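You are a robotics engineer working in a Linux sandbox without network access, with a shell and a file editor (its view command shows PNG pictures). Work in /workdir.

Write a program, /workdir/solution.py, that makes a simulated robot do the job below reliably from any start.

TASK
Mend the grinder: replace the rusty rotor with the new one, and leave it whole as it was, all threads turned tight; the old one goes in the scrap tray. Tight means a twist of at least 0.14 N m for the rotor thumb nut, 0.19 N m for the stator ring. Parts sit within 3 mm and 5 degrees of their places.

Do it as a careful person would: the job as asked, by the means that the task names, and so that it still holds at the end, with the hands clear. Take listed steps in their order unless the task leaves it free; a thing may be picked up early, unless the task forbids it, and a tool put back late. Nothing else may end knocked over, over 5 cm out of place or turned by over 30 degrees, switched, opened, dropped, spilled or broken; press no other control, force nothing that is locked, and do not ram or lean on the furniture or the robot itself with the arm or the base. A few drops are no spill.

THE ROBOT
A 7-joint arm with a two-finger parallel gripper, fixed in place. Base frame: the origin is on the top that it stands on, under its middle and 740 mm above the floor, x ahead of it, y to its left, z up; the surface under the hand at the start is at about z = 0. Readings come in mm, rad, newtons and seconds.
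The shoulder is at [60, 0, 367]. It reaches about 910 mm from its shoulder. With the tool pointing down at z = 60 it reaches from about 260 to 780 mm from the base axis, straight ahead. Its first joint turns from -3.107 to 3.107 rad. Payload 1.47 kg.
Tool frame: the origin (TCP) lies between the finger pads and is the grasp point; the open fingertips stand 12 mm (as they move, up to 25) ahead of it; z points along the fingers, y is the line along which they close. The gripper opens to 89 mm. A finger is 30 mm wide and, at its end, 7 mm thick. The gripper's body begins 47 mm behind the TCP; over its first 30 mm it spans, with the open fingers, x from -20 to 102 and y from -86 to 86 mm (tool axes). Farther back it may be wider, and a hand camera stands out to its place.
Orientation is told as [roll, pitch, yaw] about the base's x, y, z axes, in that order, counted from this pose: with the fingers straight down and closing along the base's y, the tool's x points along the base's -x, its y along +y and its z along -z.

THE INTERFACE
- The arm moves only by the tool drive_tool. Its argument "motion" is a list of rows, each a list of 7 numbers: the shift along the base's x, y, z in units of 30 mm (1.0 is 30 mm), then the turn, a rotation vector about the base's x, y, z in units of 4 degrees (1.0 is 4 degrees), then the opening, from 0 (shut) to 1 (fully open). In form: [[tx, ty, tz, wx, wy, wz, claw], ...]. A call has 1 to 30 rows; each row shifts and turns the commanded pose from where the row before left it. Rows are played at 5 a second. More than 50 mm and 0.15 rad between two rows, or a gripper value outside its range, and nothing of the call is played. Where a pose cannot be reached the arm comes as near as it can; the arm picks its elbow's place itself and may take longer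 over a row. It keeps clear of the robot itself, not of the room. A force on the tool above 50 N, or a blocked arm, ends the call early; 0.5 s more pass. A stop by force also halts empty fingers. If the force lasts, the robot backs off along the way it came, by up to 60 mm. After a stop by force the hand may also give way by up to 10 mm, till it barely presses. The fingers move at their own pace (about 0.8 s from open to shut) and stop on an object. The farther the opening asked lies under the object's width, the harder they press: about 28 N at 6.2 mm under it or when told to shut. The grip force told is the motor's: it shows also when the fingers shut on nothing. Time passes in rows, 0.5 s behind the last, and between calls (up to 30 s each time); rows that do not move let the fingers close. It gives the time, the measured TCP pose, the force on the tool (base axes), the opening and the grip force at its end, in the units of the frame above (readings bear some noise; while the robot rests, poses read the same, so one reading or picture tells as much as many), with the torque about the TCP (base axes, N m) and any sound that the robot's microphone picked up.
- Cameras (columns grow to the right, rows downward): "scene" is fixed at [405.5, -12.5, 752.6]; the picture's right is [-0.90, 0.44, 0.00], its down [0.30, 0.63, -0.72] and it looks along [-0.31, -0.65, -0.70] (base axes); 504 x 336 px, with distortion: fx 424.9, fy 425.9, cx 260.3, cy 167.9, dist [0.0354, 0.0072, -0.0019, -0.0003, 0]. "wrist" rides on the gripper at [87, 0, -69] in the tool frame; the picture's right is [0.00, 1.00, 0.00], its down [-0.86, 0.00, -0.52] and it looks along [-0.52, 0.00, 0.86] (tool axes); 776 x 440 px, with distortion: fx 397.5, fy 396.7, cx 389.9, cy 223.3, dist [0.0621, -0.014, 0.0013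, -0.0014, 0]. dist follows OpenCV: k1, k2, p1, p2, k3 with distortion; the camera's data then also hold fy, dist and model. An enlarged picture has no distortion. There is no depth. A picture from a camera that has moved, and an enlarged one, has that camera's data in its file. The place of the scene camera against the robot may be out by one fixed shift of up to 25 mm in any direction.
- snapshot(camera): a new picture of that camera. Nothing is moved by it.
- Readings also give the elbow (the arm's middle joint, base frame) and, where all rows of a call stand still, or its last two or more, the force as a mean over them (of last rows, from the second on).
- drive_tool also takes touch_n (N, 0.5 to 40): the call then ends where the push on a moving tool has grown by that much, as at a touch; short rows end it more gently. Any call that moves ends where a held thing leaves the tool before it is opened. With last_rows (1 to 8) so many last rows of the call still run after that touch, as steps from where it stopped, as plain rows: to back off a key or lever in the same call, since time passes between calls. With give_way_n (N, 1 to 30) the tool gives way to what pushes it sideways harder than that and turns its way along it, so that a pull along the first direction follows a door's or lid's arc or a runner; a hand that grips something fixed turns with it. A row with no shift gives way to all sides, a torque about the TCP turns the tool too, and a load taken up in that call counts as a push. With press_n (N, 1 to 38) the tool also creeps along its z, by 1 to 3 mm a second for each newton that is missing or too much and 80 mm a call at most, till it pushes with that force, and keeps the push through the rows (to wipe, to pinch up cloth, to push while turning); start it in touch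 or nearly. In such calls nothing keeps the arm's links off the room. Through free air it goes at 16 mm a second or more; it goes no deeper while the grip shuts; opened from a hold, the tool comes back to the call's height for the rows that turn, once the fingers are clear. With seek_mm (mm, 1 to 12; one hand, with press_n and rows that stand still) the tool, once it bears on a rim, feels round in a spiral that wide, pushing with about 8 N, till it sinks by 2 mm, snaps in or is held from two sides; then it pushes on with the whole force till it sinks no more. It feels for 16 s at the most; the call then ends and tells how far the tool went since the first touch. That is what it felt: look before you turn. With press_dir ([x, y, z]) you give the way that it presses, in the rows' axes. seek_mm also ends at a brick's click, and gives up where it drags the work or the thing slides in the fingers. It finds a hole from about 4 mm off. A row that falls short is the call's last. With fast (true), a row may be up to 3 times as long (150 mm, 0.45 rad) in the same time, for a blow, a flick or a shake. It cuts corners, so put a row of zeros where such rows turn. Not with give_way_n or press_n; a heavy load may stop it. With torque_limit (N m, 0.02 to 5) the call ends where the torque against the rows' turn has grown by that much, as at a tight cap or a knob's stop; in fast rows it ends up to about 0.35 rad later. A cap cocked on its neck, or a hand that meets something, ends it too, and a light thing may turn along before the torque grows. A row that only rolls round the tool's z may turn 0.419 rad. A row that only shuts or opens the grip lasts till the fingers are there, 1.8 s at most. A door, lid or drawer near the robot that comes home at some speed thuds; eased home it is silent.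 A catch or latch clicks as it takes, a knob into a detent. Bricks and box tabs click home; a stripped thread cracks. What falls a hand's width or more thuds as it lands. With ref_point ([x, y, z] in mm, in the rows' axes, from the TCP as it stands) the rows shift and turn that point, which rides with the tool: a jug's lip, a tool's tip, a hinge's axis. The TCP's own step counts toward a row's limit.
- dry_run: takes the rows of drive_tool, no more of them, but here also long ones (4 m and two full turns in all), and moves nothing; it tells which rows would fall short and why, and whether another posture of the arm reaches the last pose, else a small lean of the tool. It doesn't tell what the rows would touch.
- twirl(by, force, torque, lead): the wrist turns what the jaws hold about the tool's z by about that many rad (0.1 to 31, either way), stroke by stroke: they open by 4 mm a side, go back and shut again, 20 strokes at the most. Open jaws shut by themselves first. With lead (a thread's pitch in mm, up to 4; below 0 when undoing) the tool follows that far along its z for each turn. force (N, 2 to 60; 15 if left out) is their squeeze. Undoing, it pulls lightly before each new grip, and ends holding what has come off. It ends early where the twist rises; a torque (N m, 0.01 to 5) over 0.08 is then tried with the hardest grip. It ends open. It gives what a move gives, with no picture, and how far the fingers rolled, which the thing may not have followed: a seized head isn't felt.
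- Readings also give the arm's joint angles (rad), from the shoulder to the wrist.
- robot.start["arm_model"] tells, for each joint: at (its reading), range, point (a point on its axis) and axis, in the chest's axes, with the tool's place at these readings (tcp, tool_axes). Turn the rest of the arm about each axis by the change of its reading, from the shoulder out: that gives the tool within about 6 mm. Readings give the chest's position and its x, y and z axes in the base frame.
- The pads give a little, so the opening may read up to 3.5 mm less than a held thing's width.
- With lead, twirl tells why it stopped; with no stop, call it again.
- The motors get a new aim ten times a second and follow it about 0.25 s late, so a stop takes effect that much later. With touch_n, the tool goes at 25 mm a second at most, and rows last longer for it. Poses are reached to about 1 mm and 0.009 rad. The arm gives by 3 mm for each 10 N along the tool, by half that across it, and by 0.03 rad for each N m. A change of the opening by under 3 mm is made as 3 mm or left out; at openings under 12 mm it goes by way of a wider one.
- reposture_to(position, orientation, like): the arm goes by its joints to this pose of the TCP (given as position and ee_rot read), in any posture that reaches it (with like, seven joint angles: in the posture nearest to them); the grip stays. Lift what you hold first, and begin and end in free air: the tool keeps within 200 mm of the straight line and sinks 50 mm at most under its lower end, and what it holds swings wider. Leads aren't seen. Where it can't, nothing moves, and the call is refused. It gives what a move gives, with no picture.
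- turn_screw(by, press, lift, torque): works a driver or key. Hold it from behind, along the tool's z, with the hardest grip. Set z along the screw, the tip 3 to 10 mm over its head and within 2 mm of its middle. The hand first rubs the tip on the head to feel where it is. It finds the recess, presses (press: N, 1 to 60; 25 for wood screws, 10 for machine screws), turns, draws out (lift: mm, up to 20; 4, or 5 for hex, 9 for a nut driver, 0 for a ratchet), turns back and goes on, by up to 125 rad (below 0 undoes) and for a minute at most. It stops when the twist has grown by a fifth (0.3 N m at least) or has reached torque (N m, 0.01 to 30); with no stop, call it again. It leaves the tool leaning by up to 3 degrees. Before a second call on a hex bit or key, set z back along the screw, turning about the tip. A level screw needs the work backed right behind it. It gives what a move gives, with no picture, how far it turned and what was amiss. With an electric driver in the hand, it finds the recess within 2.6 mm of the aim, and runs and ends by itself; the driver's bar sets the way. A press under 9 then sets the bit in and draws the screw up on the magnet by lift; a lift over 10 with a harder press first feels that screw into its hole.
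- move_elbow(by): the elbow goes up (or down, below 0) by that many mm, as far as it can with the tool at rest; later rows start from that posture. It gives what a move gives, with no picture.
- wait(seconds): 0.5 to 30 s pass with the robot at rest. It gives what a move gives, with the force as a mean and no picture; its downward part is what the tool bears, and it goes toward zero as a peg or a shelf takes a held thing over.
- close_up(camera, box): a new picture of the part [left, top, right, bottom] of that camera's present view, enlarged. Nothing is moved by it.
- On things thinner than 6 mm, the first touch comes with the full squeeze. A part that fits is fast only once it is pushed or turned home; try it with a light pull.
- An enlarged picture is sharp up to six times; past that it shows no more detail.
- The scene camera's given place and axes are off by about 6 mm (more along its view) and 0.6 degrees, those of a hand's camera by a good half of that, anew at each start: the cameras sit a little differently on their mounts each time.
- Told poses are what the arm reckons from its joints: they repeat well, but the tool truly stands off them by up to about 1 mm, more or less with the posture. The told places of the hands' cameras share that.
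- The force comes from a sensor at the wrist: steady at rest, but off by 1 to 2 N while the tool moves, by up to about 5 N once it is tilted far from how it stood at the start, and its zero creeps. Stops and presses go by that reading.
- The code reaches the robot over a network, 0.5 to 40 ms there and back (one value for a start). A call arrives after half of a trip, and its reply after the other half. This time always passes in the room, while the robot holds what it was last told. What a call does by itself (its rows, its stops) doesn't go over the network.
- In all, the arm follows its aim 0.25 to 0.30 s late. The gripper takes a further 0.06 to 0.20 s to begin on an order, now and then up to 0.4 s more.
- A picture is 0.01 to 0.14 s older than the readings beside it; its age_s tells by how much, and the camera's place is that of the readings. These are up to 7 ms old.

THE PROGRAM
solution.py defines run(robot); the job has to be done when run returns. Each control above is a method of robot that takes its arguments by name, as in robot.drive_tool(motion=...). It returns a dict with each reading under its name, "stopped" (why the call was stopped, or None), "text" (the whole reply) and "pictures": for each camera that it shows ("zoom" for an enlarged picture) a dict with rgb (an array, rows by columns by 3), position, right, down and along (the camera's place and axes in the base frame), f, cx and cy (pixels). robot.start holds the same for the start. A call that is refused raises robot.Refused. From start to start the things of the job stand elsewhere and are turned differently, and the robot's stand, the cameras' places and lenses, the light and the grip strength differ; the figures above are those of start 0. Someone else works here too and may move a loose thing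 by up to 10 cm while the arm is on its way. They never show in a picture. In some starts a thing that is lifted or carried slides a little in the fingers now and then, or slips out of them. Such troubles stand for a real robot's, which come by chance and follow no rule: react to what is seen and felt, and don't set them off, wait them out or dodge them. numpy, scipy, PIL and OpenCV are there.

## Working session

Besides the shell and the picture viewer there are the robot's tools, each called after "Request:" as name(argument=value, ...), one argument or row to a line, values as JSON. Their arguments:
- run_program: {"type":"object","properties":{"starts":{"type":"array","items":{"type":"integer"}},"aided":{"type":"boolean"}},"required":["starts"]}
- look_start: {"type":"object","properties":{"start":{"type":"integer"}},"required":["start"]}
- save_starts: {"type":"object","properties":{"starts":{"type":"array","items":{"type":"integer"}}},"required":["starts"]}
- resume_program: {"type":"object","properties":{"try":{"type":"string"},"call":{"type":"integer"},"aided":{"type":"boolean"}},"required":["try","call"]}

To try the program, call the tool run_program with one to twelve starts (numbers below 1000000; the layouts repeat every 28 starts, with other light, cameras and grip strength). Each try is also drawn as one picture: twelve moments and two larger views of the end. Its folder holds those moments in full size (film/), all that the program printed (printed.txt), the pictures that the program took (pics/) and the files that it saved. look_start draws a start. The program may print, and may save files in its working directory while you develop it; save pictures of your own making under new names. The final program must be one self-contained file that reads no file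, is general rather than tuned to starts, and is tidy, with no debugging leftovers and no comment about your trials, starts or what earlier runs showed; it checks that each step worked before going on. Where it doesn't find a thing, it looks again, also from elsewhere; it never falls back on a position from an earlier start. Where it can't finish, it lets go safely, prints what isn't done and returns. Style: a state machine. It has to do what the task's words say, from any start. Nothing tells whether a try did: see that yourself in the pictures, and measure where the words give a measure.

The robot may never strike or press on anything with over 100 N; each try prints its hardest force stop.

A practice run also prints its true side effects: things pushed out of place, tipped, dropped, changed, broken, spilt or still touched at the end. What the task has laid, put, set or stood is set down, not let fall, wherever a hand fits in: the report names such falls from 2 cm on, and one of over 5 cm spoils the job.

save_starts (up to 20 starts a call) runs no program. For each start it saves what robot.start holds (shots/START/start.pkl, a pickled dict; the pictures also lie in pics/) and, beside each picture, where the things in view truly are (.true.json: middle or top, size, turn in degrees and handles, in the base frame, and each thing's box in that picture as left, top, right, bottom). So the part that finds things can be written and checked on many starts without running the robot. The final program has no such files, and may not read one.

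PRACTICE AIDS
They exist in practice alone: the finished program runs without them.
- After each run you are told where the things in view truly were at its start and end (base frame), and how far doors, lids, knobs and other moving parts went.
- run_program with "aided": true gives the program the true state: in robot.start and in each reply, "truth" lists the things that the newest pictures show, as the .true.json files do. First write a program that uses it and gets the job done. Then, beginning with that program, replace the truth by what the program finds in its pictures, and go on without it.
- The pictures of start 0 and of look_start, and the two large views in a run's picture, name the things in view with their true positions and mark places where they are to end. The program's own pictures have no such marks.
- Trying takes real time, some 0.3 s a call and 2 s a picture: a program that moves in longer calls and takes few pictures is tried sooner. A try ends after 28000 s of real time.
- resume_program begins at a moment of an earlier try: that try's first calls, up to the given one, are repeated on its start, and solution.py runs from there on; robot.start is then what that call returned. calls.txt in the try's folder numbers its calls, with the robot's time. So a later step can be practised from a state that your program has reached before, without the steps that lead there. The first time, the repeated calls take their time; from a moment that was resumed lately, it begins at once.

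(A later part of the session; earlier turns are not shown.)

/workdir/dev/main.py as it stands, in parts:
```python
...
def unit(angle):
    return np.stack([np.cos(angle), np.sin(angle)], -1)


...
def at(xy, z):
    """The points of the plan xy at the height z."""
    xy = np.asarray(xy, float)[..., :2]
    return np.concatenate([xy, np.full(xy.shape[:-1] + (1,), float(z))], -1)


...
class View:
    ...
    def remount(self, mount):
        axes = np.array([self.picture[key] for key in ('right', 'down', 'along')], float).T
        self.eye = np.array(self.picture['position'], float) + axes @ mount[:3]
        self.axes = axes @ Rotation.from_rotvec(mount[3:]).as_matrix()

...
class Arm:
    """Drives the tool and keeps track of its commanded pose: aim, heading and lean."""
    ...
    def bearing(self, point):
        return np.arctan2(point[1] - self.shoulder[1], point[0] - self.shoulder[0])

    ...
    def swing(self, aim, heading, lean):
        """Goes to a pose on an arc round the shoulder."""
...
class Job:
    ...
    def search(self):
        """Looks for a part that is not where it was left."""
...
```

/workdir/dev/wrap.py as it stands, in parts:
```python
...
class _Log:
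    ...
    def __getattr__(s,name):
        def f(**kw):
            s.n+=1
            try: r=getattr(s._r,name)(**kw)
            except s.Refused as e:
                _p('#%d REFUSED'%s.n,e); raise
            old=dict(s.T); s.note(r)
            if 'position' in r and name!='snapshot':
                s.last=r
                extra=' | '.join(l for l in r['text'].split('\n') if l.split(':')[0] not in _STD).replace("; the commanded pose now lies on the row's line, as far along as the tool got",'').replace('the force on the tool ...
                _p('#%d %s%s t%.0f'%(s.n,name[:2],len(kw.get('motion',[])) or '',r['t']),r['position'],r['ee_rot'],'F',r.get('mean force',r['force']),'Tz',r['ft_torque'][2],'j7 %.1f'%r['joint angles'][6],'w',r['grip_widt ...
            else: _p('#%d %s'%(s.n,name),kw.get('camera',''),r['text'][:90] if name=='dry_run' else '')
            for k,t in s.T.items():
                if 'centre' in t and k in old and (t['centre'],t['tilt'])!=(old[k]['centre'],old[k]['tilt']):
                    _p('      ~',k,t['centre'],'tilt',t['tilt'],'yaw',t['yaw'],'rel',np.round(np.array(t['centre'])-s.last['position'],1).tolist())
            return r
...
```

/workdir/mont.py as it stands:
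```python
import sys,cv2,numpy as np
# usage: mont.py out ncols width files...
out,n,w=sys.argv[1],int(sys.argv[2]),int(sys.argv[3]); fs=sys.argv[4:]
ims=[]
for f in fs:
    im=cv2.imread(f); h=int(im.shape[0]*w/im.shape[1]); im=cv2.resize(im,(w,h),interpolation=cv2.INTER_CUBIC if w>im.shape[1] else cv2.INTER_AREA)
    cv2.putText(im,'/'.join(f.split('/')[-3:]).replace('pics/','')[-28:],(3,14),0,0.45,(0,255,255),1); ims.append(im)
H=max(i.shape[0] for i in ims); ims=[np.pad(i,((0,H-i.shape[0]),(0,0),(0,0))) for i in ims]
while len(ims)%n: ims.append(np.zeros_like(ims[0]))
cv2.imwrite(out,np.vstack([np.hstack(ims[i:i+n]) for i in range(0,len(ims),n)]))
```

Request:
run_program(
  starts=[0,4,12],
  aided=true,
)

```text
start 0: the program ran to its end; ended at 246 s after 153 calls; force stops 0; side effects: wc nut is still touched; picture: runs/015_start0/film.png
truly, at the start (base frame, mm): new rotor middle [171.0, -402.0, 21.0], turned -9.0 degrees; grinder hopper middle [230.0, -525.0, 134.0], turned 90.0 degrees; hopper lid middle [230.0, -525.0, 165.0], turned 90.0 degrees; stator ring middle [230.0, -525.0, 89.0], turned 90.0 degrees; scrap top [205.0, -795.0, 13.0], turned 90.0 degrees; grinder leaflet middle [-176.0, -641.0, 133.0], turned 107.0 degrees
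truly, at the end (base frame, mm): new rotor middle [171.0, -402.0, 21.0], turned -9.0 degrees; grinder hopper middle [140.0, -630.0, 34.0], turned 81.0 degrees; hopper lid middle [252.0, -645.0, 22.0], turned 90.0 degrees; rotor thumb nut middle [110.0, -310.0, 118.0], turned -119.0 degrees; stator ring middle [266.0, -356.0, 39.0], turned -88.0 degrees; rusty rotor middle [229.0, -525.0, 81.0], turned 89.0 degrees; scrap top [205.0, -795.0, 13.0], turned 90.0 degrees; colloid grinder middle [173.0, -532.0, 56.0], turned 90.0 degrees; grinder kit board middle [185.0, -525.0, 5.0], turned 90.0 degrees; grinder leaflet middle [-176.0, -641.0, 133.0], turned 107.0 degrees
The hand could not draw back: a pose is out of reach.
Not finished: holding. Still to do: thumb nut to the board; rusty rotor to the tray; new rotor to the grinder; thumb nut to the grinder; stator ring to the grinder; hopper to the grinder; hopper lid to the grinder
t 246 thumb nut#152:a pose is out of reach; thumb nut#152:holding

start 4: the program ran to its end; ended at 352 s after 231 calls; force stops 0; side effects: none; picture: runs/015_start4/film.png
truly, at the start (base frame, mm): new rotor middle [593.0, -464.0, 21.0], turned -130.0 degrees; grinder hopper middle [325.0, -480.0, 134.0], turned 0.0 degrees; hopper lid middle [325.0, -480.0, 165.0], turned 0.0 degrees; stator ring middle [325.0, -480.0, 89.0], turned 0.0 degrees; scrap top [55.0, -455.0, 13.0], turned 0.0 degrees; colloid grinder middle [318.0, -423.0, 56.0], turned 0.0 degrees; scrap tray middle [55.0, -455.0, 22.0], turned 0.0 degrees; grinder kit board middle [325.0, -435.0, 5.0], turned 0.0 degrees; grinder leaflet middle [345.0, -124.0, 133.0], turned 10.0 degrees
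truly, at the end (base frame, mm): new rotor middle [324.0, -481.0, 81.0], turned -130.0 degrees; grinder hopper middle [204.0, -506.0, 34.0], turned -93.0 degrees; hopper lid middle [443.0, -456.0, 22.0], turned 17.0 degrees; rotor thumb nut middle [493.0, -361.0, 16.0], turned -165.0 degrees; stator ring middle [172.0, -362.0, 39.0], turned 123.0 degrees; rusty rotor middle [54.0, -456.0, 25.0], turned -31.0 degrees; scrap top [55.0, -455.0, 13.0], turned 0.0 degrees; colloid grinder middle [318.0, -424.0, 56.0], turned 0.0 degrees; grinder kit board middle [325.0, -435.0, 5.0], turned 0.0 degrees; scrap tray middle [55.0, -455.0, 22.0], turned 0.0 degrees; grinder leaflet middle [345.0, -124.0, 133.0], turned 10.0 degrees
Not finished: holding. Still to do: new rotor to the grinder; thumb nut to the grinder; stator ring to the grinder; hopper to the grinder; hopper lid to the grinder
t 352 new rotor#209:stopped in row 5: the held thing left the too; new rotor#227:the new rotor did not go into its place; new rotor#227:holding

start 12: the program ran to its end; ended at 317 s after 203 calls; force stops 0; side effects: none; picture: runs/015_start12/film.png
truly, at the start (base frame, mm): new rotor middle [484.0, 527.0, 21.0], turned 109.0 degrees; grinder hopper middle [580.0, 425.0, 134.0], turned 90.0 degrees; hopper lid middle [580.0, 425.0, 165.0], turned 90.0 degrees; stator ring middle [580.0, 425.0, 89.0], turned 90.0 degrees; scrap top [555.0, 155.0, 13.0], turned 90.0 degrees; grinder leaflet middle [205.0, 367.0, 133.0], turned 92.0 degrees
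truly, at the end (base frame, mm): new rotor middle [580.0, 425.0, 81.0], turned 104.0 degrees; grinder hopper middle [461.0, 271.0, 34.0], turned 46.0 degrees; hopper lid middle [589.0, 271.0, 22.0], turned 78.0 degrees; rotor thumb nut middle [652.0, 336.0, 16.0], turned -177.0 degrees; stator ring middle [443.0, 159.0, 39.0], turned -137.0 degrees; rusty rotor middle [555.0, 154.0, 25.0], turned 67.0 degrees; scrap top [555.0, 155.0, 13.0], turned 90.0 degrees; colloid grinder middle [523.0, 418.0, 56.0], turned 90.0 degrees; grinder kit board middle [535.0, 425.0, 5.0], turned 90.0 degrees; scrap tray middle [555.0, 155.0, 22.0], turned 90.0 degrees; grinder leaflet middle [205.0, 367.0, 133.0], turned 92.0 degrees
Not finished: holding. Still to do: new rotor to the grinder; thumb nut to the grinder; stator ring to the grinder; hopper to the grinder; hopper lid to the grinder
t 317 new rotor#199:the new rotor did not go into its place; new rotor#199:holding
```

```bash
cd /workdir; ls runs/015_start0; grep -v '^   \.' runs/015_start0/log.txt | tail -8 | cut -c1-300; echo; sed -n '/^#19[0-9]/,/^#229/p' runs/015_start4/log.txt | cut -c1-190
```

```text
calls.txt
film
film.png
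log.txt
pics
printed.txt
solution.py
      ~ rotor thumb nut [108.0, -310.0, 123.0] tilt 0 yaw -119.0 rel [-0.8, -0.1, -23.7]
== after_fault [thumb nut] a pose is out of reach
== recover [thumb nut]
== give_up [thumb nut] holding
#153 dr30 t246 [110.8, -310.6, 141.7] [0.002, -0.002, 1.733] F [0.0, -0.1, -0.6] Tz -0.01 j7 0.9 w 23.6 28 out of reach, approached as far as the arm can: row 3 (row 3: joint 1, 2 at its end (1 is at the shoulder); short by 4.0 mm and 0.0 rad)
      ~ rotor thumb nut [110.0, -310.0, 118.0] tilt 0 yaw -119.0 rel [-0.8, 0.6, -23.7]
MOUNT [-2.9984598310651136, 0.29350239810460554, 3.728020038436531, 0.006295642169221351, -0.003262317810163778, -0.00014066672065882663]
EVENTS ['thumb nut#152:a pose is out of reach', 'thumb nut#152:holding']

#190 snapshot wrist 
== lift [new rotor]
#191 dr5 t306 [591.7, -466.4, 63.3] [0.0, 0.052, 2.43] F [0.2, -0.1, -2.0] Tz -0.02 j7 0.3 w 40.0 28 
      ~ new rotor [592.0, -466.0, 46.0] tilt 0 yaw -130.0 rel [0.3, 0.4, -17.3]
== park [new rotor]
   . parking_spot -> ([524.27, -505.94, 9.0], -0.83) 
#192 dr3 t308 [591.8, -466.1, 153.3] [0.0, 0.052, 2.43] F [0.2, 0.3, -1.9] Tz -0.01 j7 0.3 w 40.0 28 
      ~ new rotor [592.0, -465.0, 136.0] tilt 0 yaw -130.0 rel [0.2, 1.1, -17.3]
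#193 dr2 t309 [524.5, -505.2, 154.0] [0.0, 0.052, 2.325] F [0.6, 0.4, -1.9] Tz -0.02 j7 0.3 w 40.0 28 
      ~ new rotor [525.0, -505.0, 137.0] tilt 0 yaw -136.0 rel [0.5, 0.2, -17.0]
#194 dr3 t310 [524.4, -505.7, 112.4] [0.002, 0.054, 2.325] F [0.0, 0.1, -1.7] Tz -0.01 j7 0.3 w 40.0 28 
      ~ new rotor [525.0, -505.0, 95.0] tilt 0 yaw -136.0 rel [0.6, 0.7, -17.4]
#195 snapshot wrist 
#196 dr11 t313 [524.0, -505.1, 47.3] [0.002, 0.052, 2.325] F [0.0, 0.0, -2.3] Tz -0.01 j7 0.3 w 40.0 28 
      ~ new rotor [524.0, -505.0, 30.0] tilt 0 yaw -136.0 rel [0.0, 0.1, -17.3]
#197 dr11 t315 [524.2, -505.8, 38.2] [0.002, 0.052, 2.325] F [0.1, 0.3, -1.5] Tz 0.0 j7 0.3 w 40.0 28 stopped in row 9: touch
      ~ new rotor [524.0, -505.0, 21.0] tilt 0 yaw -136.0 rel [-0.2, 0.8, -17.2]
   . lower 37.72 -> 0.48 
#198 dr1 t316 [524.2, -505.8, 38.3] [0.002, 0.052, 2.325] F [0.07, 0.35, -0.31] Tz -0.02 j7 0.3 w 57.6 0 
#199 dr3 t318 [523.4, -505.5, 82.4] [0.002, 0.052, 2.325] F [0.3, -0.1, -0.4] Tz -0.01 j7 0.3 w 57.6 0 
== check_step [new rotor]
#200 dr2 t318 [524.2, -506.3, 112.6] [0.002, 0.054, 2.325] F [-0.4, 0.4, -0.1] Tz -0.01 j7 0.3 w 57.6 0 
#201 snapshot wrist 
   . fit ((16.10, 24), (5.30, 24)) [523.49, -506.8, 9.0] -> ([523.69, -506.56, 9.0], 1.00) 
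   . resembles new rotor [523.69, -506.56, 9.0] -> True 
   . find new rotor [524.61, -506.24, 9.0] 15 -> [523.69, -506.56, 9.0] 
== locate [new rotor]
#202 dr1 t319 [523.6, -506.3, 111.4] [-0.004, 0.002, 2.321] F [0.1, 0.4, -0.2] Tz 0.0 j7 0.3 w 57.6 0 
#203 dr2 t320 [523.7, -506.8, 112.3] [-0.002, 0.002, 2.32] F [0.18, 0.17, -0.31] Tz -0.01 j7 0.3 w 57.6 0 
#204 snapshot wrist 
   . fit ((16.10, 24), (5.30, 24)) [523.15, -506.56, 9.0] -> ([523.32, -506.68, 9.0], 1.00) 
   . resembles new rotor [523.32, -506.68, 9.0] -> True 
   . find new rotor [523.69, -506.56, 9.0] 30 -> [523.32, -506.68, 9.0] 
== grasp [new rotor]
#205 dr2 t321 [523.3, -507.4, 69.9] [-0.002, 0.002, 2.32] F [0.4, 0.8, 0.1] Tz 0.0 j7 0.3 w 57.6 0 
#206 dr7 t323 [523.6, -507.0, 36.6] [-0.002, 0.002, 2.32] F [0.0, -0.2, -0.3] Tz -0.01 j7 0.3 w 57.6 0 
#207 dr1 t324 [523.6, -507.1, 37.1] [0.002, 0.002, 2.321] F [0.76, 0.71, 0.02] Tz -0.01 j7 0.3 w 40.0 28 
      ~ new rotor [523.0, -506.0, 21.0] tilt 0 yaw -136.0 rel [-0.6, 1.1, -16.1]
#208 snapshot wrist 
== lift [new rotor]
#209 dr5 t326 [523.0, -506.9, 62.3] [0.005, 0.002, 2.321] F [0.0, 0.1, -0.4] Tz 0.0 j7 0.3 w 0.0 15 stopped in row 5: the held thing left the tool;M
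      ~ new rotor [522.0, -506.0, 21.0] tilt 0 yaw -136.0 rel [-1.0, 0.9, -41.3]
== after_fault [new rotor] stopped in row 5: the held thing left the tool; the commanded pose is now the measured one
== recover [new rotor]
#210 dr1 t327 [522.8, -507.2, 62.4] [-0.004, 0.003, 2.319] F [0.1, 0.1, -0.3] Tz 0.0 j7 0.3 w 57.6 0 
#211 dr3 t328 [522.6, -507.1, 106.7] [-0.004, 0.003, 2.319] F [0.2, 0.1, -0.1] Tz -0.01 j7 0.3 w 57.6 0 
== locate [new rotor]
#212 dr1 t329 [522.7, -507.8, 112.3] [-0.004, 0.003, 2.319] F [0.2, 0.1, -0.1] Tz -0.01 j7 0.3 w 57.6 0 
#213 dr1 t330 [523.0, -507.4, 112.1] [-0.004, 0.003, 2.311] F [0.0, 0.4, -0.5] Tz 0.0 j7 0.3 w 57.6 0 
#214 dr2 t331 [523.0, -507.5, 112.2] [-0.004, 0.003, 2.311] F [-0.03, 0.27, -0.3] Tz 0.0 j7 0.3 w 57.6 0 
#215 snapshot wrist 
   . fit ((16.10, 24), (5.30, 24)) [521.38, -507.44, 9.0] -> ([521.36, -507.64, 9.0], 1.00) 
   . resembles new rotor [521.36, -507.64, 9.0] -> True 
   . find new rotor [523.0, -506.9, 9.0] 30 -> [521.36, -507.64, 9.0] 
== grasp [new rotor]
#216 dr2 t332 [521.3, -508.2, 70.0] [-0.002, 0.003, 2.311] F [0.0, -0.2, -0.3] Tz -0.02 j7 0.3 w 57.6 0 
#217 dr7 t334 [521.3, -507.7, 36.9] [-0.004, 0.003, 2.311] F [0.2, 0.3, -0.5] Tz 0.01 j7 0.3 w 57.6 0 
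#218 dr1 t336 [521.3, -507.7, 37.2] [-0.005, 0.003, 2.313] F [0.86, 0.86, 0.03] Tz -0.01 j7 0.3 w 40.0 28 
      ~ new rotor [521.0, -507.0, 21.0] tilt 0 yaw -136.0 rel [-0.3, 0.7, -16.2]
#219 snapshot wrist 
== lift [new rotor]
#220 dr5 t337 [521.8, -507.8, 62.2] [-0.004, 0.0, 2.313] F [-0.1, 0.1, -2.4] Tz 0.0 j7 0.3 w 40.0 28 
      ~ new rotor [522.0, -507.0, 46.0] tilt 0 yaw -136.0 rel [0.2, 0.8, -16.2]
== fit [new rotor]
#221 dr3 t338 [521.9, -507.5, 154.1] [-0.004, 0.002, 2.313] F [0.0, 0.2, -1.8] Tz -0.02 j7 0.2 w 40.0 28 
      ~ new rotor [522.0, -506.0, 138.0] tilt 0 yaw -136.0 rel [0.1, 1.5, -16.1]
#222 dr5 t341 [324.6, -482.8, 161.2] [0.0, 0.003, 2.41] F [0.1, 0.4, -2.1] Tz -0.01 j7 0.0 w 40.0 27 
      ~ new rotor [324.0, -482.0, 145.0] tilt 0 yaw -130.0 rel [-0.6, 0.8, -16.2]
#223 dr2 t342 [324.6, -482.7, 161.2] [0.0, 0.003, 2.41] F [0.13, 0.24, -2.15] Tz 0.0 j7 0.0 w 40.0 28 
#224 snapshot wrist 
   . fit ((35.90, 0.00)) [325.52, -482.92, 59.0] -> ([324.57, -482.44, 59.0], 0.49) 
   . update_axis . -> True [324.57, -482.44]
#225 dr1 t343 [324.7, -483.0, 139.1] [0.0, 0.003, 2.41] F [-0.1, 0.3, -2.1] Tz 0.0 j7 0.1 w 40.0 28 
      ~ new rotor [324.0, -482.0, 123.0] tilt 0 yaw -130.0 rel [-0.7, 1.0, -16.1]
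#226 dr6 t345 [324.8, -482.1, 107.6] [-0.002, 0.003, 2.412] F [1.6, 2.6, -0.9] Tz -0.02 j7 0.1 w 40.0 28 
      ~ new rotor [324.0, -481.0, 91.0] tilt 0 yaw -130.0 rel [-0.8, 1.1, -16.6]
#227 dr11 t347 [324.7, -481.8, 102.6] [-0.002, 0.003, 2.41] F [1.1, 0.7, -2.8] Tz 0.0 j7 0.1 w 40.0 28 stopped in row 5: touch
      ~ new rotor [324.0, -481.0, 86.0] tilt 0 yaw -130.0 rel [-0.7, 0.8, -16.6]
   . lower 97.00 -> 5.60 
== after_fault [new rotor] the new rotor did not go into its place
== recover [new rotor]
== give_up [new rotor] holding
#228 dr26 t348 [324.6, -481.9, 97.4] [-0.002, 0.003, 2.41] F [1.3, 0.8, -2.1] Tz -0.02 j7 0.1 w 40.0 28 stopped in row 4: touch
      ~ new rotor [324.0, -481.0, 81.0] tilt 0 yaw -130.0 rel [-0.6, 0.9, -16.4]
#229 dr1 t349 [323.8, -482.4, 97.5] [-0.002, 0.003, 2.41] F [0.4, 0.4, -0.51] Tz -0.02 j7 0.1 w 58.3 0 
```

```bash
cd /workdir; for n in 0 4 12; do echo "--- $n"; grep -E "^==|\. (find |update|lower|parking|find_tray)" runs/015_start$n/log.txt | awk '/^==/{s=$2; next}{print s,$0}' | sed 's/   \. //; s/ \[[^]]*\] [0-9]* ->/ ->/' | cut -c1-110; done; sed -n '/^#19[4-9]/,/^#200/p' runs/015_start12/log.txt | cut -c1-190
```

```text
--- 0
survey find_tray . -> None 
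survey find new rotor -> [169.99, -402.1, 9.0] 
survey find_tray . -> None 
survey find_tray . -> None 
survey find_tray . -> [202.74, -796.13] 
locate find hopper lid -> [228.54, -524.87, 152.0] 
park parking_spot -> ([252.2, -644.88, 9.0], -1.28) 
park lower 45.00 -> -0.70 
check_step find hopper lid -> [251.24, -645.24, 9.0] 
locate find hopper -> [227.46, -524.85, 109.0] 
park parking_spot -> ([140.2, -628.88, 9.0], -1.44) 
park lower 58.00 -> 0.10 
check_step find hopper -> [138.45, -629.86, 9.0] 
locate find stator ring -> [228.14, -524.58, 59.0] 
park parking_spot -> ([268.2, -356.88, 9.0], -0.84) 
park lower 45.00 -> 2.70 
check_step find stator ring -> [265.18, -356.45, 9.0] 
locate find thumb nut -> [228.35, -524.86, 93.0] 
park parking_spot -> ([108.2, -308.88, 9.0], -1.42) 
--- 4
survey find_tray . -> None 
survey find new rotor -> [592.7, -467.42, 9.0] 
survey find_tray . -> None 
survey find_tray . -> None 
survey find_tray . -> [52.81, -456.41] 
locate find hopper lid -> [324.35, -481.9, 152.0] 
park parking_spot -> ([444.27, -457.94, 9.0], -0.77) 
park lower 45.00 -> 1.70 
check_step find hopper lid -> [443.15, -457.93, 9.0] 
locate find hopper -> [323.24, -481.6, 109.0] 
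park parking_spot -> ([204.27, -505.94, 9.0], -2.69) 
park lower 58.00 -> 0.50 
check_step find hopper -> [204.0, -507.49, 9.0] 
locate find stator ring -> [323.99, -482.28, 59.0] 
park parking_spot -> ([172.27, -361.94, 9.0], -1.57) 
park lower 45.00 -> 1.40 
check_step find stator ring -> [172.11, -363.37, 9.0] 
locate find thumb nut -> [324.28, -482.3, 93.0] 
park parking_spot -> ([492.27, -361.94, 9.0], -0.70) 
park lower 36.00 -> 2.20 
check_step find thumb nut -> [492.55, -363.2, 9.0] 
look_at_tray find_tray . -> [54.28, -456.65] 
locate find rusty rotor -> [324.03, -482.39, 69.0] 
scrap lower 41.00 -> -0.40 
check_step find rusty rotor -> [53.96, -457.19, 13.0] 
locate find new rotor -> [592.09, -466.21, 9.0] 
park parking_spot -> ([524.27, -505.94, 9.0], -0.83) 
park lower 37.72 -> 0.48 
check_step find new rotor -> [523.69, -506.56, 9.0] 
locate find new rotor -> [523.32, -506.68, 9.0] 
locate find new rotor -> [521.36, -507.64, 9.0] 
fit update_axis . -> True [324.57, -482.44]
fit lower 97.00 -> 5.60 
--- 12
survey find_tray . -> None 
survey find new rotor -> [483.96, 527.03, 9.0] 
survey find_tray . -> None 
survey find_tray . -> None 
survey find_tray . -> None 
survey find_tray . -> [554.19, 155.28] 
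locate find hopper lid -> [579.84, 425.46, 152.0] 
park parking_spot -> ([587.76, 273.29, 9.0], 0.48) 
park lower 45.00 -> -0.60 
check_step find hopper lid -> [588.24, 272.2, 9.0] 
locate find hopper -> [580.08, 424.6, 109.0] 
park parking_spot -> ([459.76, 273.29, 9.0], -0.00) 
park lower 58.00 -> 0.50 
check_step find hopper -> [460.45, 271.92, 9.0] 
locate find stator ring -> [579.71, 424.84, 59.0] 
park parking_spot -> ([443.76, 161.29, 9.0], 0.30) 
park lower 45.00 -> 1.60 
check_step find stator ring -> [443.22, 159.78, 9.0] 
locate find thumb nut -> [579.58, 425.21, 93.0] 
park parking_spot -> ([651.76, 337.29, 9.0], -0.78) 
park lower 36.00 -> 4.00 
check_step find thumb nut -> [651.72, 336.94, 9.0] 
look_at_tray find_tray . -> [553.88, 155.25] 
locate find rusty rotor -> [579.51, 424.95, 69.0] 
scrap lower 41.00 -> -0.10 
check_step find rusty rotor -> [554.95, 154.75, 13.0] 
locate find new rotor -> [483.67, 526.96, 9.0] 
fit update_axis . -> True [579.96, 425.72]
fit lower 97.00 -> 22.20 
#194 dr3 t306 [483.5, 525.3, 152.6] [0.002, -0.004, -2.053] F [-0.8, 0.1, -2.0] Tz 0.0 j7 -0.3 w 38.8 28 
      ~ new rotor [485.0, 525.0, 137.0] tilt 0 yaw 108.0 rel [1.5, -0.3, -15.6]
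#195 dr4 t307 [579.1, 425.5, 161.2] [0.0, 0.0, -2.051] F [-1.2, 0.6, -1.6] Tz 0.0 j7 -0.5 w 38.8 28 
      ~ new rotor [580.0, 425.0, 145.0] tilt 0 yaw 108.0 rel [0.9, -0.5, -16.2]
#196 dr2 t308 [579.8, 424.9, 161.0] [0.002, -0.002, -2.051] F [-0.72, 0.19, -1.55] Tz 0.0 j7 -0.5 w 38.8 28 
      ~ new rotor [581.0, 425.0, 145.0] tilt 0 yaw 108.0 rel [1.2, 0.1, -16.0]
#197 snapshot wrist 
   . fit ((35.90, 0.00)) [580.17, 426.41, 59.0] -> ([579.96, 425.72, 59.0], 0.53) 
   . update_axis . -> True [579.96, 425.72]
#198 dr1 t309 [579.6, 425.6, 139.6] [0.002, 0.0, -2.051] F [-0.9, -0.2, -1.5] Tz 0.01 j7 -0.5 w 38.8 27 
      ~ new rotor [581.0, 425.0, 124.0] tilt 0 yaw 108.0 rel [1.4, -0.6, -15.6]
#199 dr6 t311 [579.7, 425.7, 119.2] [0.002, -0.002, -2.051] F [-1.0, 0.3, -1.5] Tz 0.0 j7 -0.5 w 38.8 28 stopped in row 6: touch
      ~ new rotor [581.0, 426.0, 103.0] tilt 0 yaw 108.0 rel [1.3, 0.3, -16.2]
   . lower 97.00 -> 22.20 
== after_fault [new rotor] the new rotor did not go into its place
== recover [new rotor]
== give_up [new rotor] holding
#200 dr30 t312 [579.7, 425.8, 119.2] [0.002, -0.002, -2.051] F [-0.7, 0.1, -1.6] Tz 0.0 j7 -0.5 w 38.8 28 stopped in row 2: touch
```

```bash
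cd /workdir; sed -n '/== grasp \[stator/,/== lift/p' runs/015_start12/log.txt | cut -c1-170; sed -n '/== grasp \[thumb/,/== lift/p' runs/015_start12/log.txt | tail -16| cut -c1-170
```

```text
== grasp [stator ring]
#77 dr1 t96 [579.6, 423.9, 156.5] [0.0, -0.002, 1.424] F [-0.7, 0.4, -0.1] Tz 0.01 j7 2.0 w 75.6 0 
#78 dr12 t100 [579.8, 423.9, 96.3] [0.0, -0.002, 1.424] F [-0.4, 0.5, -0.3] Tz 0.01 j7 2.0 w 75.6 0 
#79 dr1 t101 [578.7, 424.4, 96.5] [0.004, 0.0, 1.424] F [-2.85, 0.07, 0.84] Tz -0.01 j7 2.0 w 57.4 28 
#80 snapshot wrist 
== unscrew [stator ring]
#81 dr12 t104 [578.3, 425.7, 98.7] [0.003, 0.002, -0.052] F [-3.3, 1.4, 1.0] Tz 0.04 j7 -2.4 w 57.4 28 
      ~ stator ring [580.0, 425.0, 90.0] tilt 0 yaw 6.0 rel [1.7, -0.7, -8.7]
#82 dr1 t107 [578.3, 425.9, 97.6] [0.004, 0.002, -0.058] F [-0.5, 0.33, -0.11] Tz 0.01 j7 -2.4 w 68.8 0 
#83 dr12 t110 [579.7, 423.2, 96.9] [-0.001, -0.002, 1.416] F [-0.8, 0.1, -0.3] Tz 0.0 j7 2.0 w 68.8 0 
#84 dr1 t111 [578.5, 423.7, 96.7] [0.0, 0.0, 1.426] F [-2.95, -1.0, 0.9] Tz 0.0 j7 2.0 w 56.1 28 
#85 dr12 t114 [577.6, 425.9, 98.9] [0.002, 0.0, -0.054] F [-3.1, 2.4, 0.7] Tz 0.05 j7 -2.4 w 56.1 27 
      ~ stator ring [580.0, 425.0, 91.0] tilt 0 yaw -79.0 rel [2.4, -0.9, -7.9]
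#86 dr1 t116 [577.6, 425.9, 98.9] [0.002, 0.002, -0.052] F [-0.5, 0.36, 0.16] Tz 0.0 j7 -2.4 w 68.8 0 
#87 dr12 t119 [579.9, 423.5, 98.3] [-0.002, 0.0, 1.421] F [-0.3, 0.0, 0.0] Tz 0.0 j7 2.0 w 68.8 0 
#88 dr1 t121 [578.8, 424.8, 98.6] [0.002, 0.0, 1.424] F [-2.64, 0.14, 0.64] Tz 0.0 j7 2.0 w 56.7 28 
#89 dr12 t124 [579.6, 425.6, 100.5] [0.003, -0.002, -0.056] F [-1.0, 3.3, 0.3] Tz 0.02 j7 -2.4 w 56.4 26 
      ~ stator ring [580.0, 425.0, 93.0] tilt 0 yaw -167.0 rel [0.4, -0.6, -7.5]
#90 dr1 t124 [580.0, 424.2, 99.3] [0.003, -0.002, -0.059] F [-0.77, 0.97, 0.18] Tz 0.01 j7 -2.4 w 69.1 0 
#91 dr12 t128 [579.7, 424.2, 99.4] [-0.002, 0.0, 1.422] F [-0.6, -0.2, -0.1] Tz 0.0 j7 2.0 w 69.1 0 
#92 dr1 t129 [578.6, 424.8, 99.4] [0.002, 0.002, 1.426] F [-2.85, -0.04, 0.8] Tz 0.05 j7 2.0 w 57.4 28 
#93 dr12 t132 [578.8, 425.4, 101.4] [0.002, 0.0, -0.054] F [-1.7, 2.4, 0.4] Tz -0.02 j7 -2.4 w 57.4 27 
      ~ stator ring [580.0, 425.0, 94.0] tilt 0 yaw 107.0 rel [1.2, -0.4, -7.4]
#94 dr1 t133 [579.4, 423.5, 100.4] [0.002, 0.0, -0.061] F [-0.97, 0.65, 0.21] Tz 0.01 j7 -2.4 w 68.8 0 
#95 dr12 t136 [579.7, 423.5, 100.4] [-0.002, 0.001, 1.42] F [-0.1, 0.3, -0.1] Tz 0.01 j7 2.0 w 68.8 0 
#96 dr1 t138 [578.9, 423.8, 100.8] [0.003, 0.0, 1.422] F [-1.61, 0.87, 0.19] Tz 0.01 j7 2.0 w 57.7 27 
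#97 dr12 t141 [578.5, 425.5, 101.8] [0.002, 0.005, -0.054] F [-2.6, 2.0, 0.0] Tz -0.01 j7 -2.4 w 57.7 28 
#98 dr5 t142 [579.6, 423.3, 106.5] [-0.002, 0.002, -0.058] F [-0.8, 0.2, -3.8] Tz 0.0 j7 -2.4 w 57.7 28 
      ~ stator ring [582.0, 422.0, 99.0] tilt 0 yaw 23.0 rel [2.4, -1.3, -7.5]
== lift [stator ring]
#141 dr1 t222 [578.7, 425.1, 128.1] [0.002, -0.004, 1.424] F [-1.65, 0.31, 0.31] Tz -0.02 j7 2.1 w 23.6 28 
#142 dr13 t226 [579.2, 425.7, 130.4] [0.003, 0.002, -0.058] F [-2.2, 2.4, 2.6] Tz -0.02 j7 -2.3 w 23.6 28 
      ~ rotor thumb nut [580.0, 425.0, 107.0] tilt 0 yaw -145.0 rel [0.8, -0.7, -23.4]
#143 dr1 t226 [579.7, 424.2, 129.5] [0.003, 0.0, -0.058] F [-0.98, 0.93, 0.6] Tz 0.0 j7 -2.3 w 35.6 0 
#144 dr13 t230 [579.0, 424.3, 129.7] [-0.002, -0.004, 1.421] F [-0.7, 0.1, 0.2] Tz 0.0 j7 2.1 w 35.6 0 
#145 dr1 t231 [578.6, 424.2, 130.0] [0.0, -0.004, 1.422] F [-1.62, 0.1, 0.61] Tz 0.01 j7 2.1 w 23.2 28 
#146 dr13 t234 [578.8, 425.3, 131.6] [0.005, 0.002, -0.056] F [-2.3, 1.8, 1.9] Tz 0.01 j7 -2.3 w 23.2 28 
      ~ rotor thumb nut [580.0, 425.0, 108.0] tilt 0 yaw 130.0 rel [1.2, -0.3, -23.6]
#147 dr1 t235 [579.1, 424.4, 130.6] [-0.004, -0.002, -0.056] F [-0.98, 0.87, 0.77] Tz 0.0 j7 -2.3 w 35.6 0 
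#148 dr13 t238 [580.0, 424.1, 130.4] [0.0, -0.002, 1.419] F [-0.3, 0.1, -0.3] Tz 0.01 j7 2.1 w 35.6 0 
#149 dr1 t240 [579.3, 424.5, 131.6] [0.002, -0.002, 1.42] F [-1.52, 0.46, 0.46] Tz 0.01 j7 2.1 w 23.6 28 
#150 dr13 t243 [579.0, 425.2, 132.4] [0.002, 0.002, -0.052] F [-1.2, 2.4, 0.4] Tz 0.01 j7 -2.3 w 23.6 28 
      ~ rotor thumb nut [580.0, 424.0, 108.0] tilt 0 yaw 46.0 rel [1.0, -1.2, -24.4]
#151 dr5 t244 [579.5, 424.5, 139.3] [-0.002, 0.001, -0.054] F [-0.8, 0.4, -0.2] Tz -0.01 j7 -2.3 w 23.6 28 
      ~ rotor thumb nut [581.0, 424.0, 115.0] tilt 0 yaw 45.0 rel [1.5, -0.5, -24.3]
== lift [thumb nut]
```

```bash
cd /workdir; ls runs/015_start12/pics/*.png | head -16 | tr '\n' ' '; python3 mont.py pics/m.png 4 490 $(ls runs/015_start12/pics/*wrist.png | sed -n 2,13p) $(ls runs/015_start0/pics/*wrist.png | sed -n 8,11p)
```

```text
runs/015_start12/pics/000_scene.png runs/015_start12/pics/000_wrist.png runs/015_start12/pics/002_scene.png runs/015_start12/pics/005_wrist.png runs/015_start12/pics/009_wrist.png runs/015_start12/pics/012_wrist.png runs/015_start12/pics/016_wrist.png runs/015_start12/pics/019_wrist.png runs/015_start12/pics/023_wrist.png runs/015_start12/pics/027_wrist.png runs/015_start12/pics/030_wrist.png runs/015_start12/pics/034_wrist.png runs/015_start12/pics/037_wrist.png runs/015_start12/pics/041_wrist.png runs/015_start12/pics/045_wrist.png runs/015_start12/pics/050_wrist.png 
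```

View /workdir/pics/m.png

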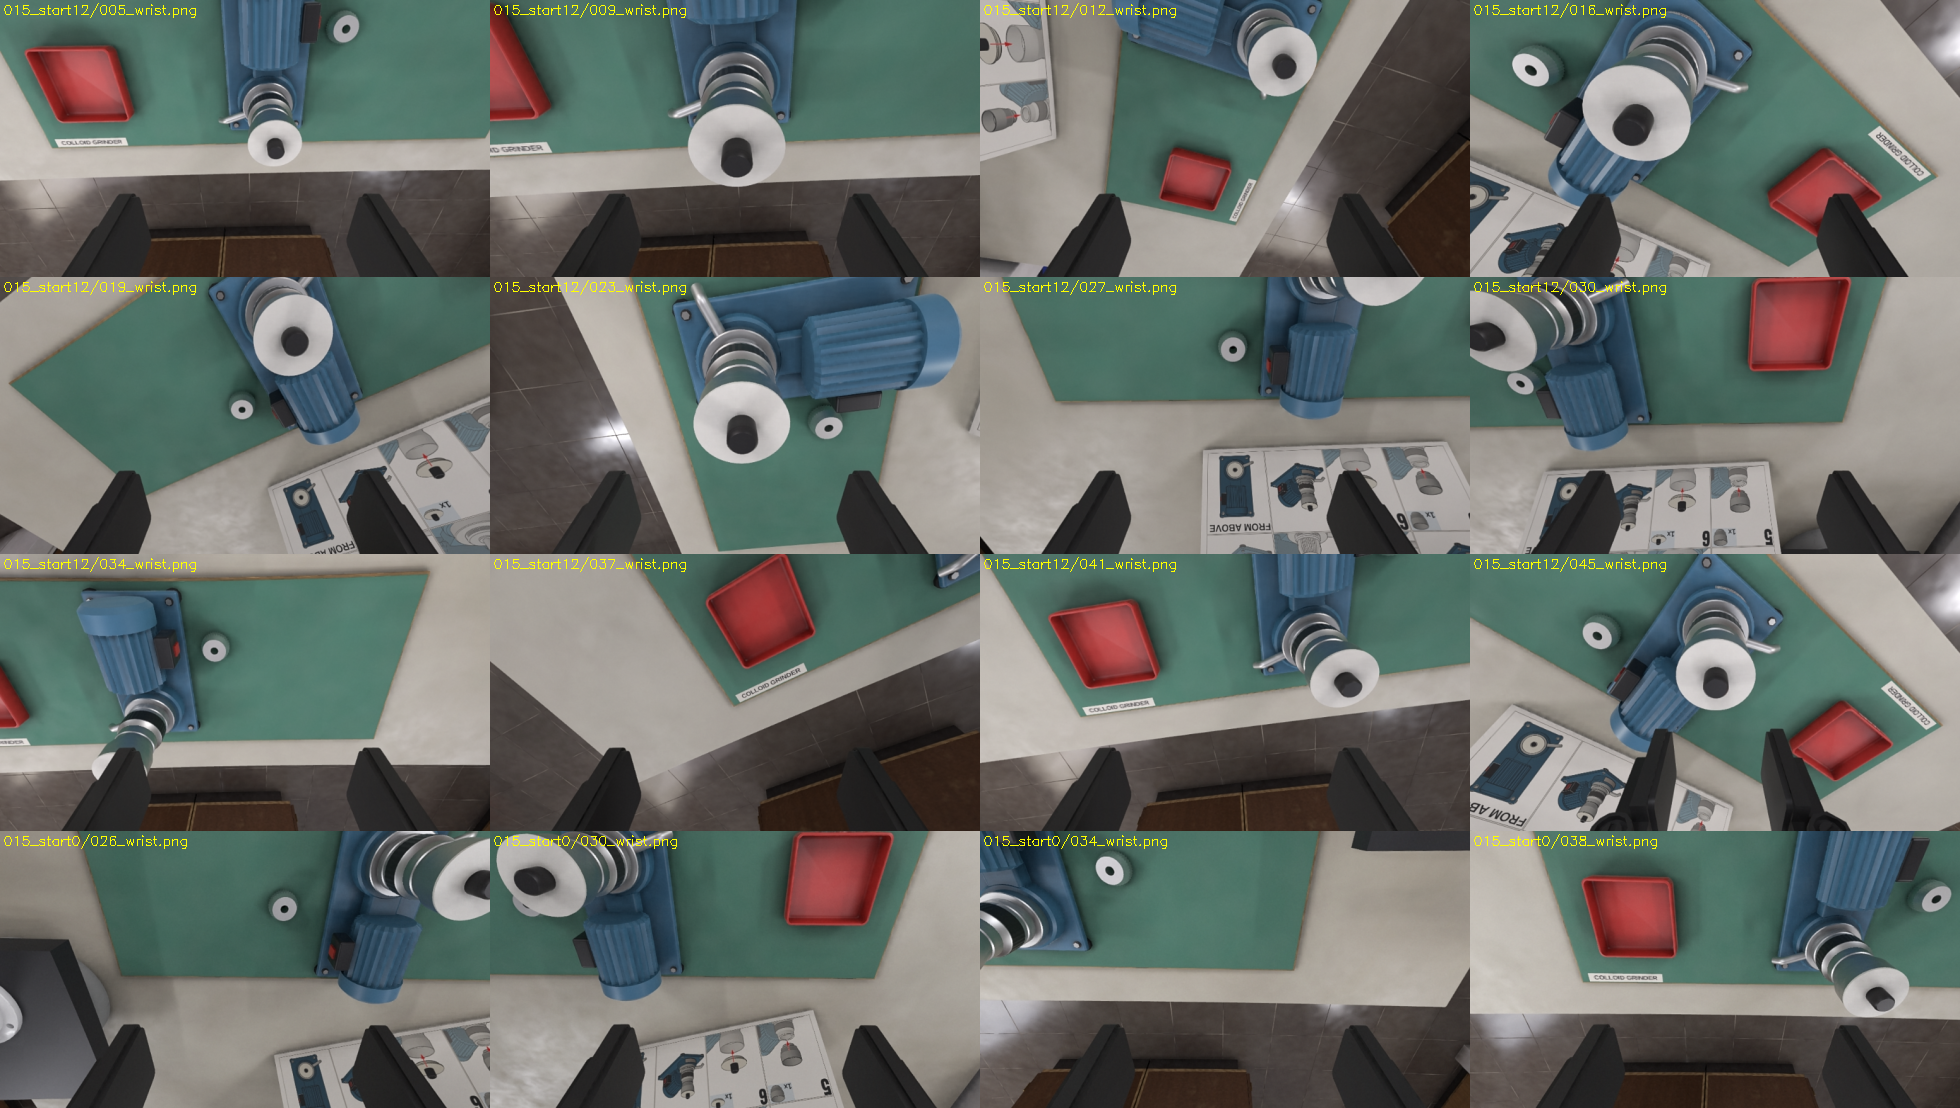

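```bash
cd /workdir; cat dev/main.py > solution.py; cat >> solution.py <<'E'
import re
def run(robot):
    a=Arm(robot)
    a.swing(at(a.shoulder[:2]+450*unit(-0.9),340),-0.9,0)
    for b in (0,-0.7,-1.1,-1.4,-1.7):
      out=[]
      for roll in (0,2.6):
        for z in (36,100,150,220,300):
            rows=[]; p=a.aim; h=a.heading
            for r in [450]+list(range(400,190,-10)):
                q=at(a.shoulder[:2]+r*unit(b),z); rows.append([*(q-p)/30,0,0,(b-roll-h)/np.radians(4),1]); p=q; h=b-roll
            t=robot.dry_run(motion=np.array(rows).tolist())['text']
            m=re.search(r'rows? (\d+)',t); out.append(400-10*(int(m.group(1))-3) if m else 200)
      print(b,out)
    print(t[:400])
E
grep -n "" runs/015_start12/calls.txt | sed -n '197,202p' | cut -c1-150
```

```text
197:197 307.9 s snapshot
198:198 309.4 s drive_tool
199:199 311.2 s drive_tool
200:200 312.2 s drive_tool
201:201 314.1 s drive_tool
202:202 315.3 s drive_tool
```

Request:
run_program(
  starts=[0],
)

```text
start 0: the program ran to its end; ended at 5 s after 51 calls; force stops 0; side effects: none; picture: runs/016_start0/film.png
truly, at the start (base frame, mm): new rotor middle [171.0, -402.0, 21.0], turned -9.0 degrees; grinder hopper middle [230.0, -525.0, 134.0], turned 90.0 degrees; hopper lid middle [230.0, -525.0, 165.0], turned 90.0 degrees; stator ring middle [230.0, -525.0, 89.0], turned 90.0 degrees; scrap top [205.0, -795.0, 13.0], turned 90.0 degrees; grinder leaflet middle [-176.0, -641.0, 133.0], turned 107.0 degrees
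truly, at the end (base frame, mm): new rotor middle [171.0, -402.0, 21.0], turned -9.0 degrees; grinder hopper middle [230.0, -525.0, 134.0], turned 90.0 degrees; hopper lid middle [230.0, -525.0, 165.0], turned 90.0 degrees; stator ring middle [230.0, -525.0, 89.0], turned 90.0 degrees; colloid grinder middle [173.0, -532.0, 56.0], turned 90.0 degrees; grinder kit board middle [185.0, -525.0, 5.0], turned 90.0 degrees
0 [200, 200, 200, 200, 200, 200, 200, 200, 200, 200]
-0.7 [200, 200, 200, 200, 200, 230, 200, 200, 200, 200]
-1.1 [200, 200, 200, 200, 200, 220, 200, 200, 200, 200]
-1.4 [200, 200, 210, 200, 200, 220, 200, 210, 200, 200]
-1.7 [200, 200, 200, 200, 200, 230, 200, 200, 200, 200]
every row is in reach
```

```bash
cd /workdir; grep -v '^   \.\|~' runs/015_start0/log.txt | tail -14 | cut -c1-330; sed -i "s/'j7 %.1f'%r\['joint angles'\]\[6\]/'j',np.round(r['joint angles'],1).tolist()/" dev/wrap.py
```

```text
#147 dr12 t236 [228.9, -524.6, 131.6] [0.003, 0.002, -1.999] F [2.9, 0.3, -0.8] Tz -0.01 j7 -1.7 w 23.6 28 
#148 dr5 t238 [228.3, -525.5, 138.5] [-0.001, 0.0, -1.999] F [-0.3, 0.3, -0.4] Tz -0.02 j7 -1.7 w 23.6 27 
== lift [thumb nut]
#149 dr1 t239 [228.3, -524.6, 143.8] [-0.001, 0.002, -2.0] F [0.0, -0.4, -0.5] Tz -0.02 j7 -1.7 w 23.6 28 
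== park [thumb nut]
#150 dr1 t240 [227.8, -524.7, 156.3] [-0.001, 0.0, -2.0] F [0.1, -0.1, -1.0] Tz -0.02 j7 -1.7 w 23.6 27 
#151 dr20 t244 [108.0, -309.3, 156.6] [0.001, 0.0, 1.73] F [0.2, 0.0, -0.5] Tz -0.02 j7 1.0 w 23.6 28 
#152 dr3 t245 [108.8, -309.9, 146.7] [0.004, -0.002, 1.731] F [-0.1, -0.1, -0.5] Tz -0.02 j7 1.0 w 23.6 27 out of reach, approached as far as the arm can: row 1 (row 1: joint 1, 2 at its end (1 is at the shoulder); short by 11.0 mm and 0.0 rad)
== after_fault [thumb nut] a pose is out of reach
== recover [thumb nut]
== give_up [thumb nut] holding
#153 dr30 t246 [110.8, -310.6, 141.7] [0.002, -0.002, 1.733] F [0.0, -0.1, -0.6] Tz -0.01 j7 0.9 w 23.6 28 out of reach, approached as far as the arm can: row 3 (row 3: joint 1, 2 at its end (1 is at the shoulder); short by 4.0 mm and 0.0 rad)
MOUNT [-2.9984598310651136, 0.29350239810460554, 3.728020038436531, 0.006295642169221351, -0.003262317810163778, -0.00014066672065882663]
EVENTS ['thumb nut#152:a pose is out of reach', 'thumb nut#152:holding']
```

View /workdir/runs/015_start0/film.png

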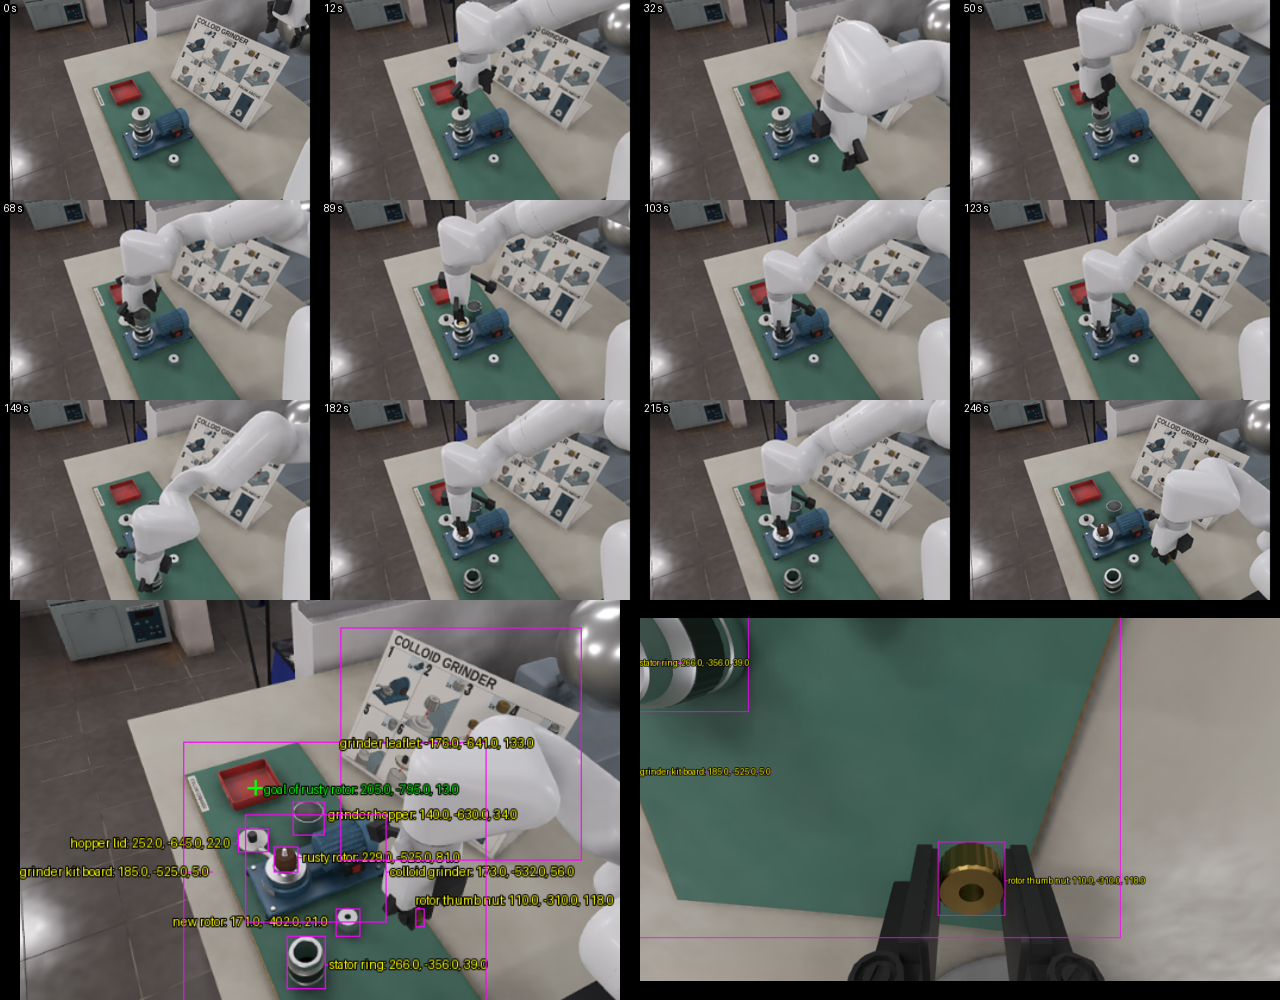

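```bash
cd /workdir; cat dev/main.py > solution.py; cat >> solution.py <<'E'
def show(tag,r): print(tag,r['position'],r['ee_rot'],np.round(r['joint angles'],2).tolist(),r['elbow'],'t',r['t'],r['stopped'],r['text'][-130:].replace('\n','|') if 'reach' in r['text'] else '')
def run(robot):
    a=Arm(robot); a.opening=0; show('start',a.now)
    def go(tag,*x):
        try: a.swing(*x)
        except Fault as e: print(e)
        show(tag,a.now)
    G=a.aim.copy(); b=a.bearing(G)
    go('roll0',G,b,0)
    a.now=robot.move_elbow(by=200); show('elbow',a.now); print(a.now['text'][-200:])
    for r in (450,380,313):
        go('in',at(a.shoulder[:2]+r*unit(-1.42),156),-1.42,0)
    go('down',at(a.aim,60),-1.42,0)
    go('roll',at(a.aim,156),-1.42+2.6,0)
    go('down',at(a.aim,60),-1.42+2.6,0)
    go('back',at(a.aim,156),-1.42,0)
    go('G',G,b,0)
E
```

```text
(no output)
```

Request:
resume_program(
  try="015_start0",
  call=150,
  aided=true,
)

```text
start 0: the program ran to its end; ended at 262 s after 10 calls; force stops 0; side effects: wc nut is still touched; picture: runs/017_start0/film.png
truly, at the start (base frame, mm): new rotor middle [171.0, -402.0, 21.0], turned -9.0 degrees; grinder hopper middle [230.0, -525.0, 134.0], turned 90.0 degrees; hopper lid middle [230.0, -525.0, 165.0], turned 90.0 degrees; stator ring middle [230.0, -525.0, 89.0], turned 90.0 degrees; scrap top [205.0, -795.0, 13.0], turned 90.0 degrees; grinder leaflet middle [-176.0, -641.0, 133.0], turned 107.0 degrees
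truly, at the end (base frame, mm): new rotor middle [171.0, -402.0, 21.0], turned -9.0 degrees; grinder hopper middle [140.0, -630.0, 34.0], turned 81.0 degrees; hopper lid middle [252.0, -645.0, 22.0], turned 90.0 degrees; rotor thumb nut middle [229.0, -525.0, 133.0], turned -111.0 degrees; stator ring middle [266.0, -356.0, 39.0], turned -88.0 degrees; rusty rotor middle [229.0, -525.0, 81.0], turned 89.0 degrees; colloid grinder middle [173.0, -532.0, 56.0], turned 90.0 degrees; grinder kit board middle [185.0, -525.0, 5.0], turned 90.0 degrees; scrap tray middle [205.0, -795.0, 22.0], turned 90.0 degrees; grinder leaflet middle [-176.0, -641.0, 133.0], turned 107.0 degrees
start [228.0, -524.5, 156.4] [-0.001, 0.0, -2.0] [-2.27, 1.12, 1.32, 1.81, -1.17, 1.25, -1.73] [-73.9, -239.3, 483.9] t 239.6 None 
roll0 [228.1, -524.3, 156.2] [0.002, -0.004, 1.887] [-2.15, 0.86, 1.07, 1.84, -0.89, 1.03, 0.55] [-31.9, -224.1, 539.9] t 244.0 None 
elbow [228.2, -525.3, 156.1] [0.005, 0.002, 1.88] [-1.67, 0.54, 0.45, 1.89, -0.33, 0.78, 0.22] [64.2, -193.0, 594.0] t 245.4 None d as far as the arm can: row 1|chest position: [-0.0, -0.0, 366.9]|chest axes: [[1.0, 0.0, 0.0], [0.0, 1.0, 0.0], [0.0, 0.0, 1.0]]
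32, 0.782, 0.223]
elbow: [64.2, -193.0, 594.0]
out of reach, approached as far as the arm can: row 1
chest position: [-0.0, -0.0, 366.9]
chest axes: [[1.0, 0.0, 0.0], [0.0, 1.0, 0.0], [0.0, 0.0, 1.0]]
in [127.9, -445.0, 156.2] [0.002, 0.0, 1.728] [-1.86, 0.25, 0.43, 2.31, -0.18, 0.61, 0.13] [48.4, -119.2, 640.0] t 246.7 None 
in [116.6, -376.2, 156.3] [0.002, 0.002, 1.721] [-1.87, 0.04, 0.45, 2.57, -0.04, 0.53, 0.03] [64.1, -63.0, 657.9] t 247.6 None 
in [107.2, -309.9, 156.2] [0.002, 0.002, 1.721] [-1.82, -0.18, 0.43, 2.8, 0.15, 0.51, -0.1] [82.0, -0.2, 663.7] t 248.6 None 
down [107.3, -309.9, 60.2] [0.002, 0.0, 1.721] [-1.78, 0.26, 0.25, 2.76, -0.49, 0.14, 0.36] [46.1, -125.0, 637.0] t 249.8 None 
roll [107.2, -309.8, 155.7] [0.005, 0.0, -1.963] [-2.08, -0.21, 0.71, 2.79, 0.29, 0.52, -2.81] [100.7, 2.9, 662.0] t 254.5 None 
down [106.7, -310.4, 60.1] [0.002, 0.002, -1.957] [-1.99, 0.29, 0.4, 2.74, -0.69, 0.17, -2.1] [26.1, -127.1, 634.1] t 255.6 None 
back [107.1, -309.9, 155.8] [0.0, 0.003, 1.726] [-1.96, -0.2, 0.59, 2.8, 0.22, 0.51, -0.16] [92.1, 2.0, 663.1] t 260.2 None 
G [228.4, -525.6, 156.5] [0.0, -0.003, 1.878] [-1.74, 0.57, 0.54, 1.88, -0.39, 0.81, 0.26] [53.1, -196.9, 589.9] t 262.1 None
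```

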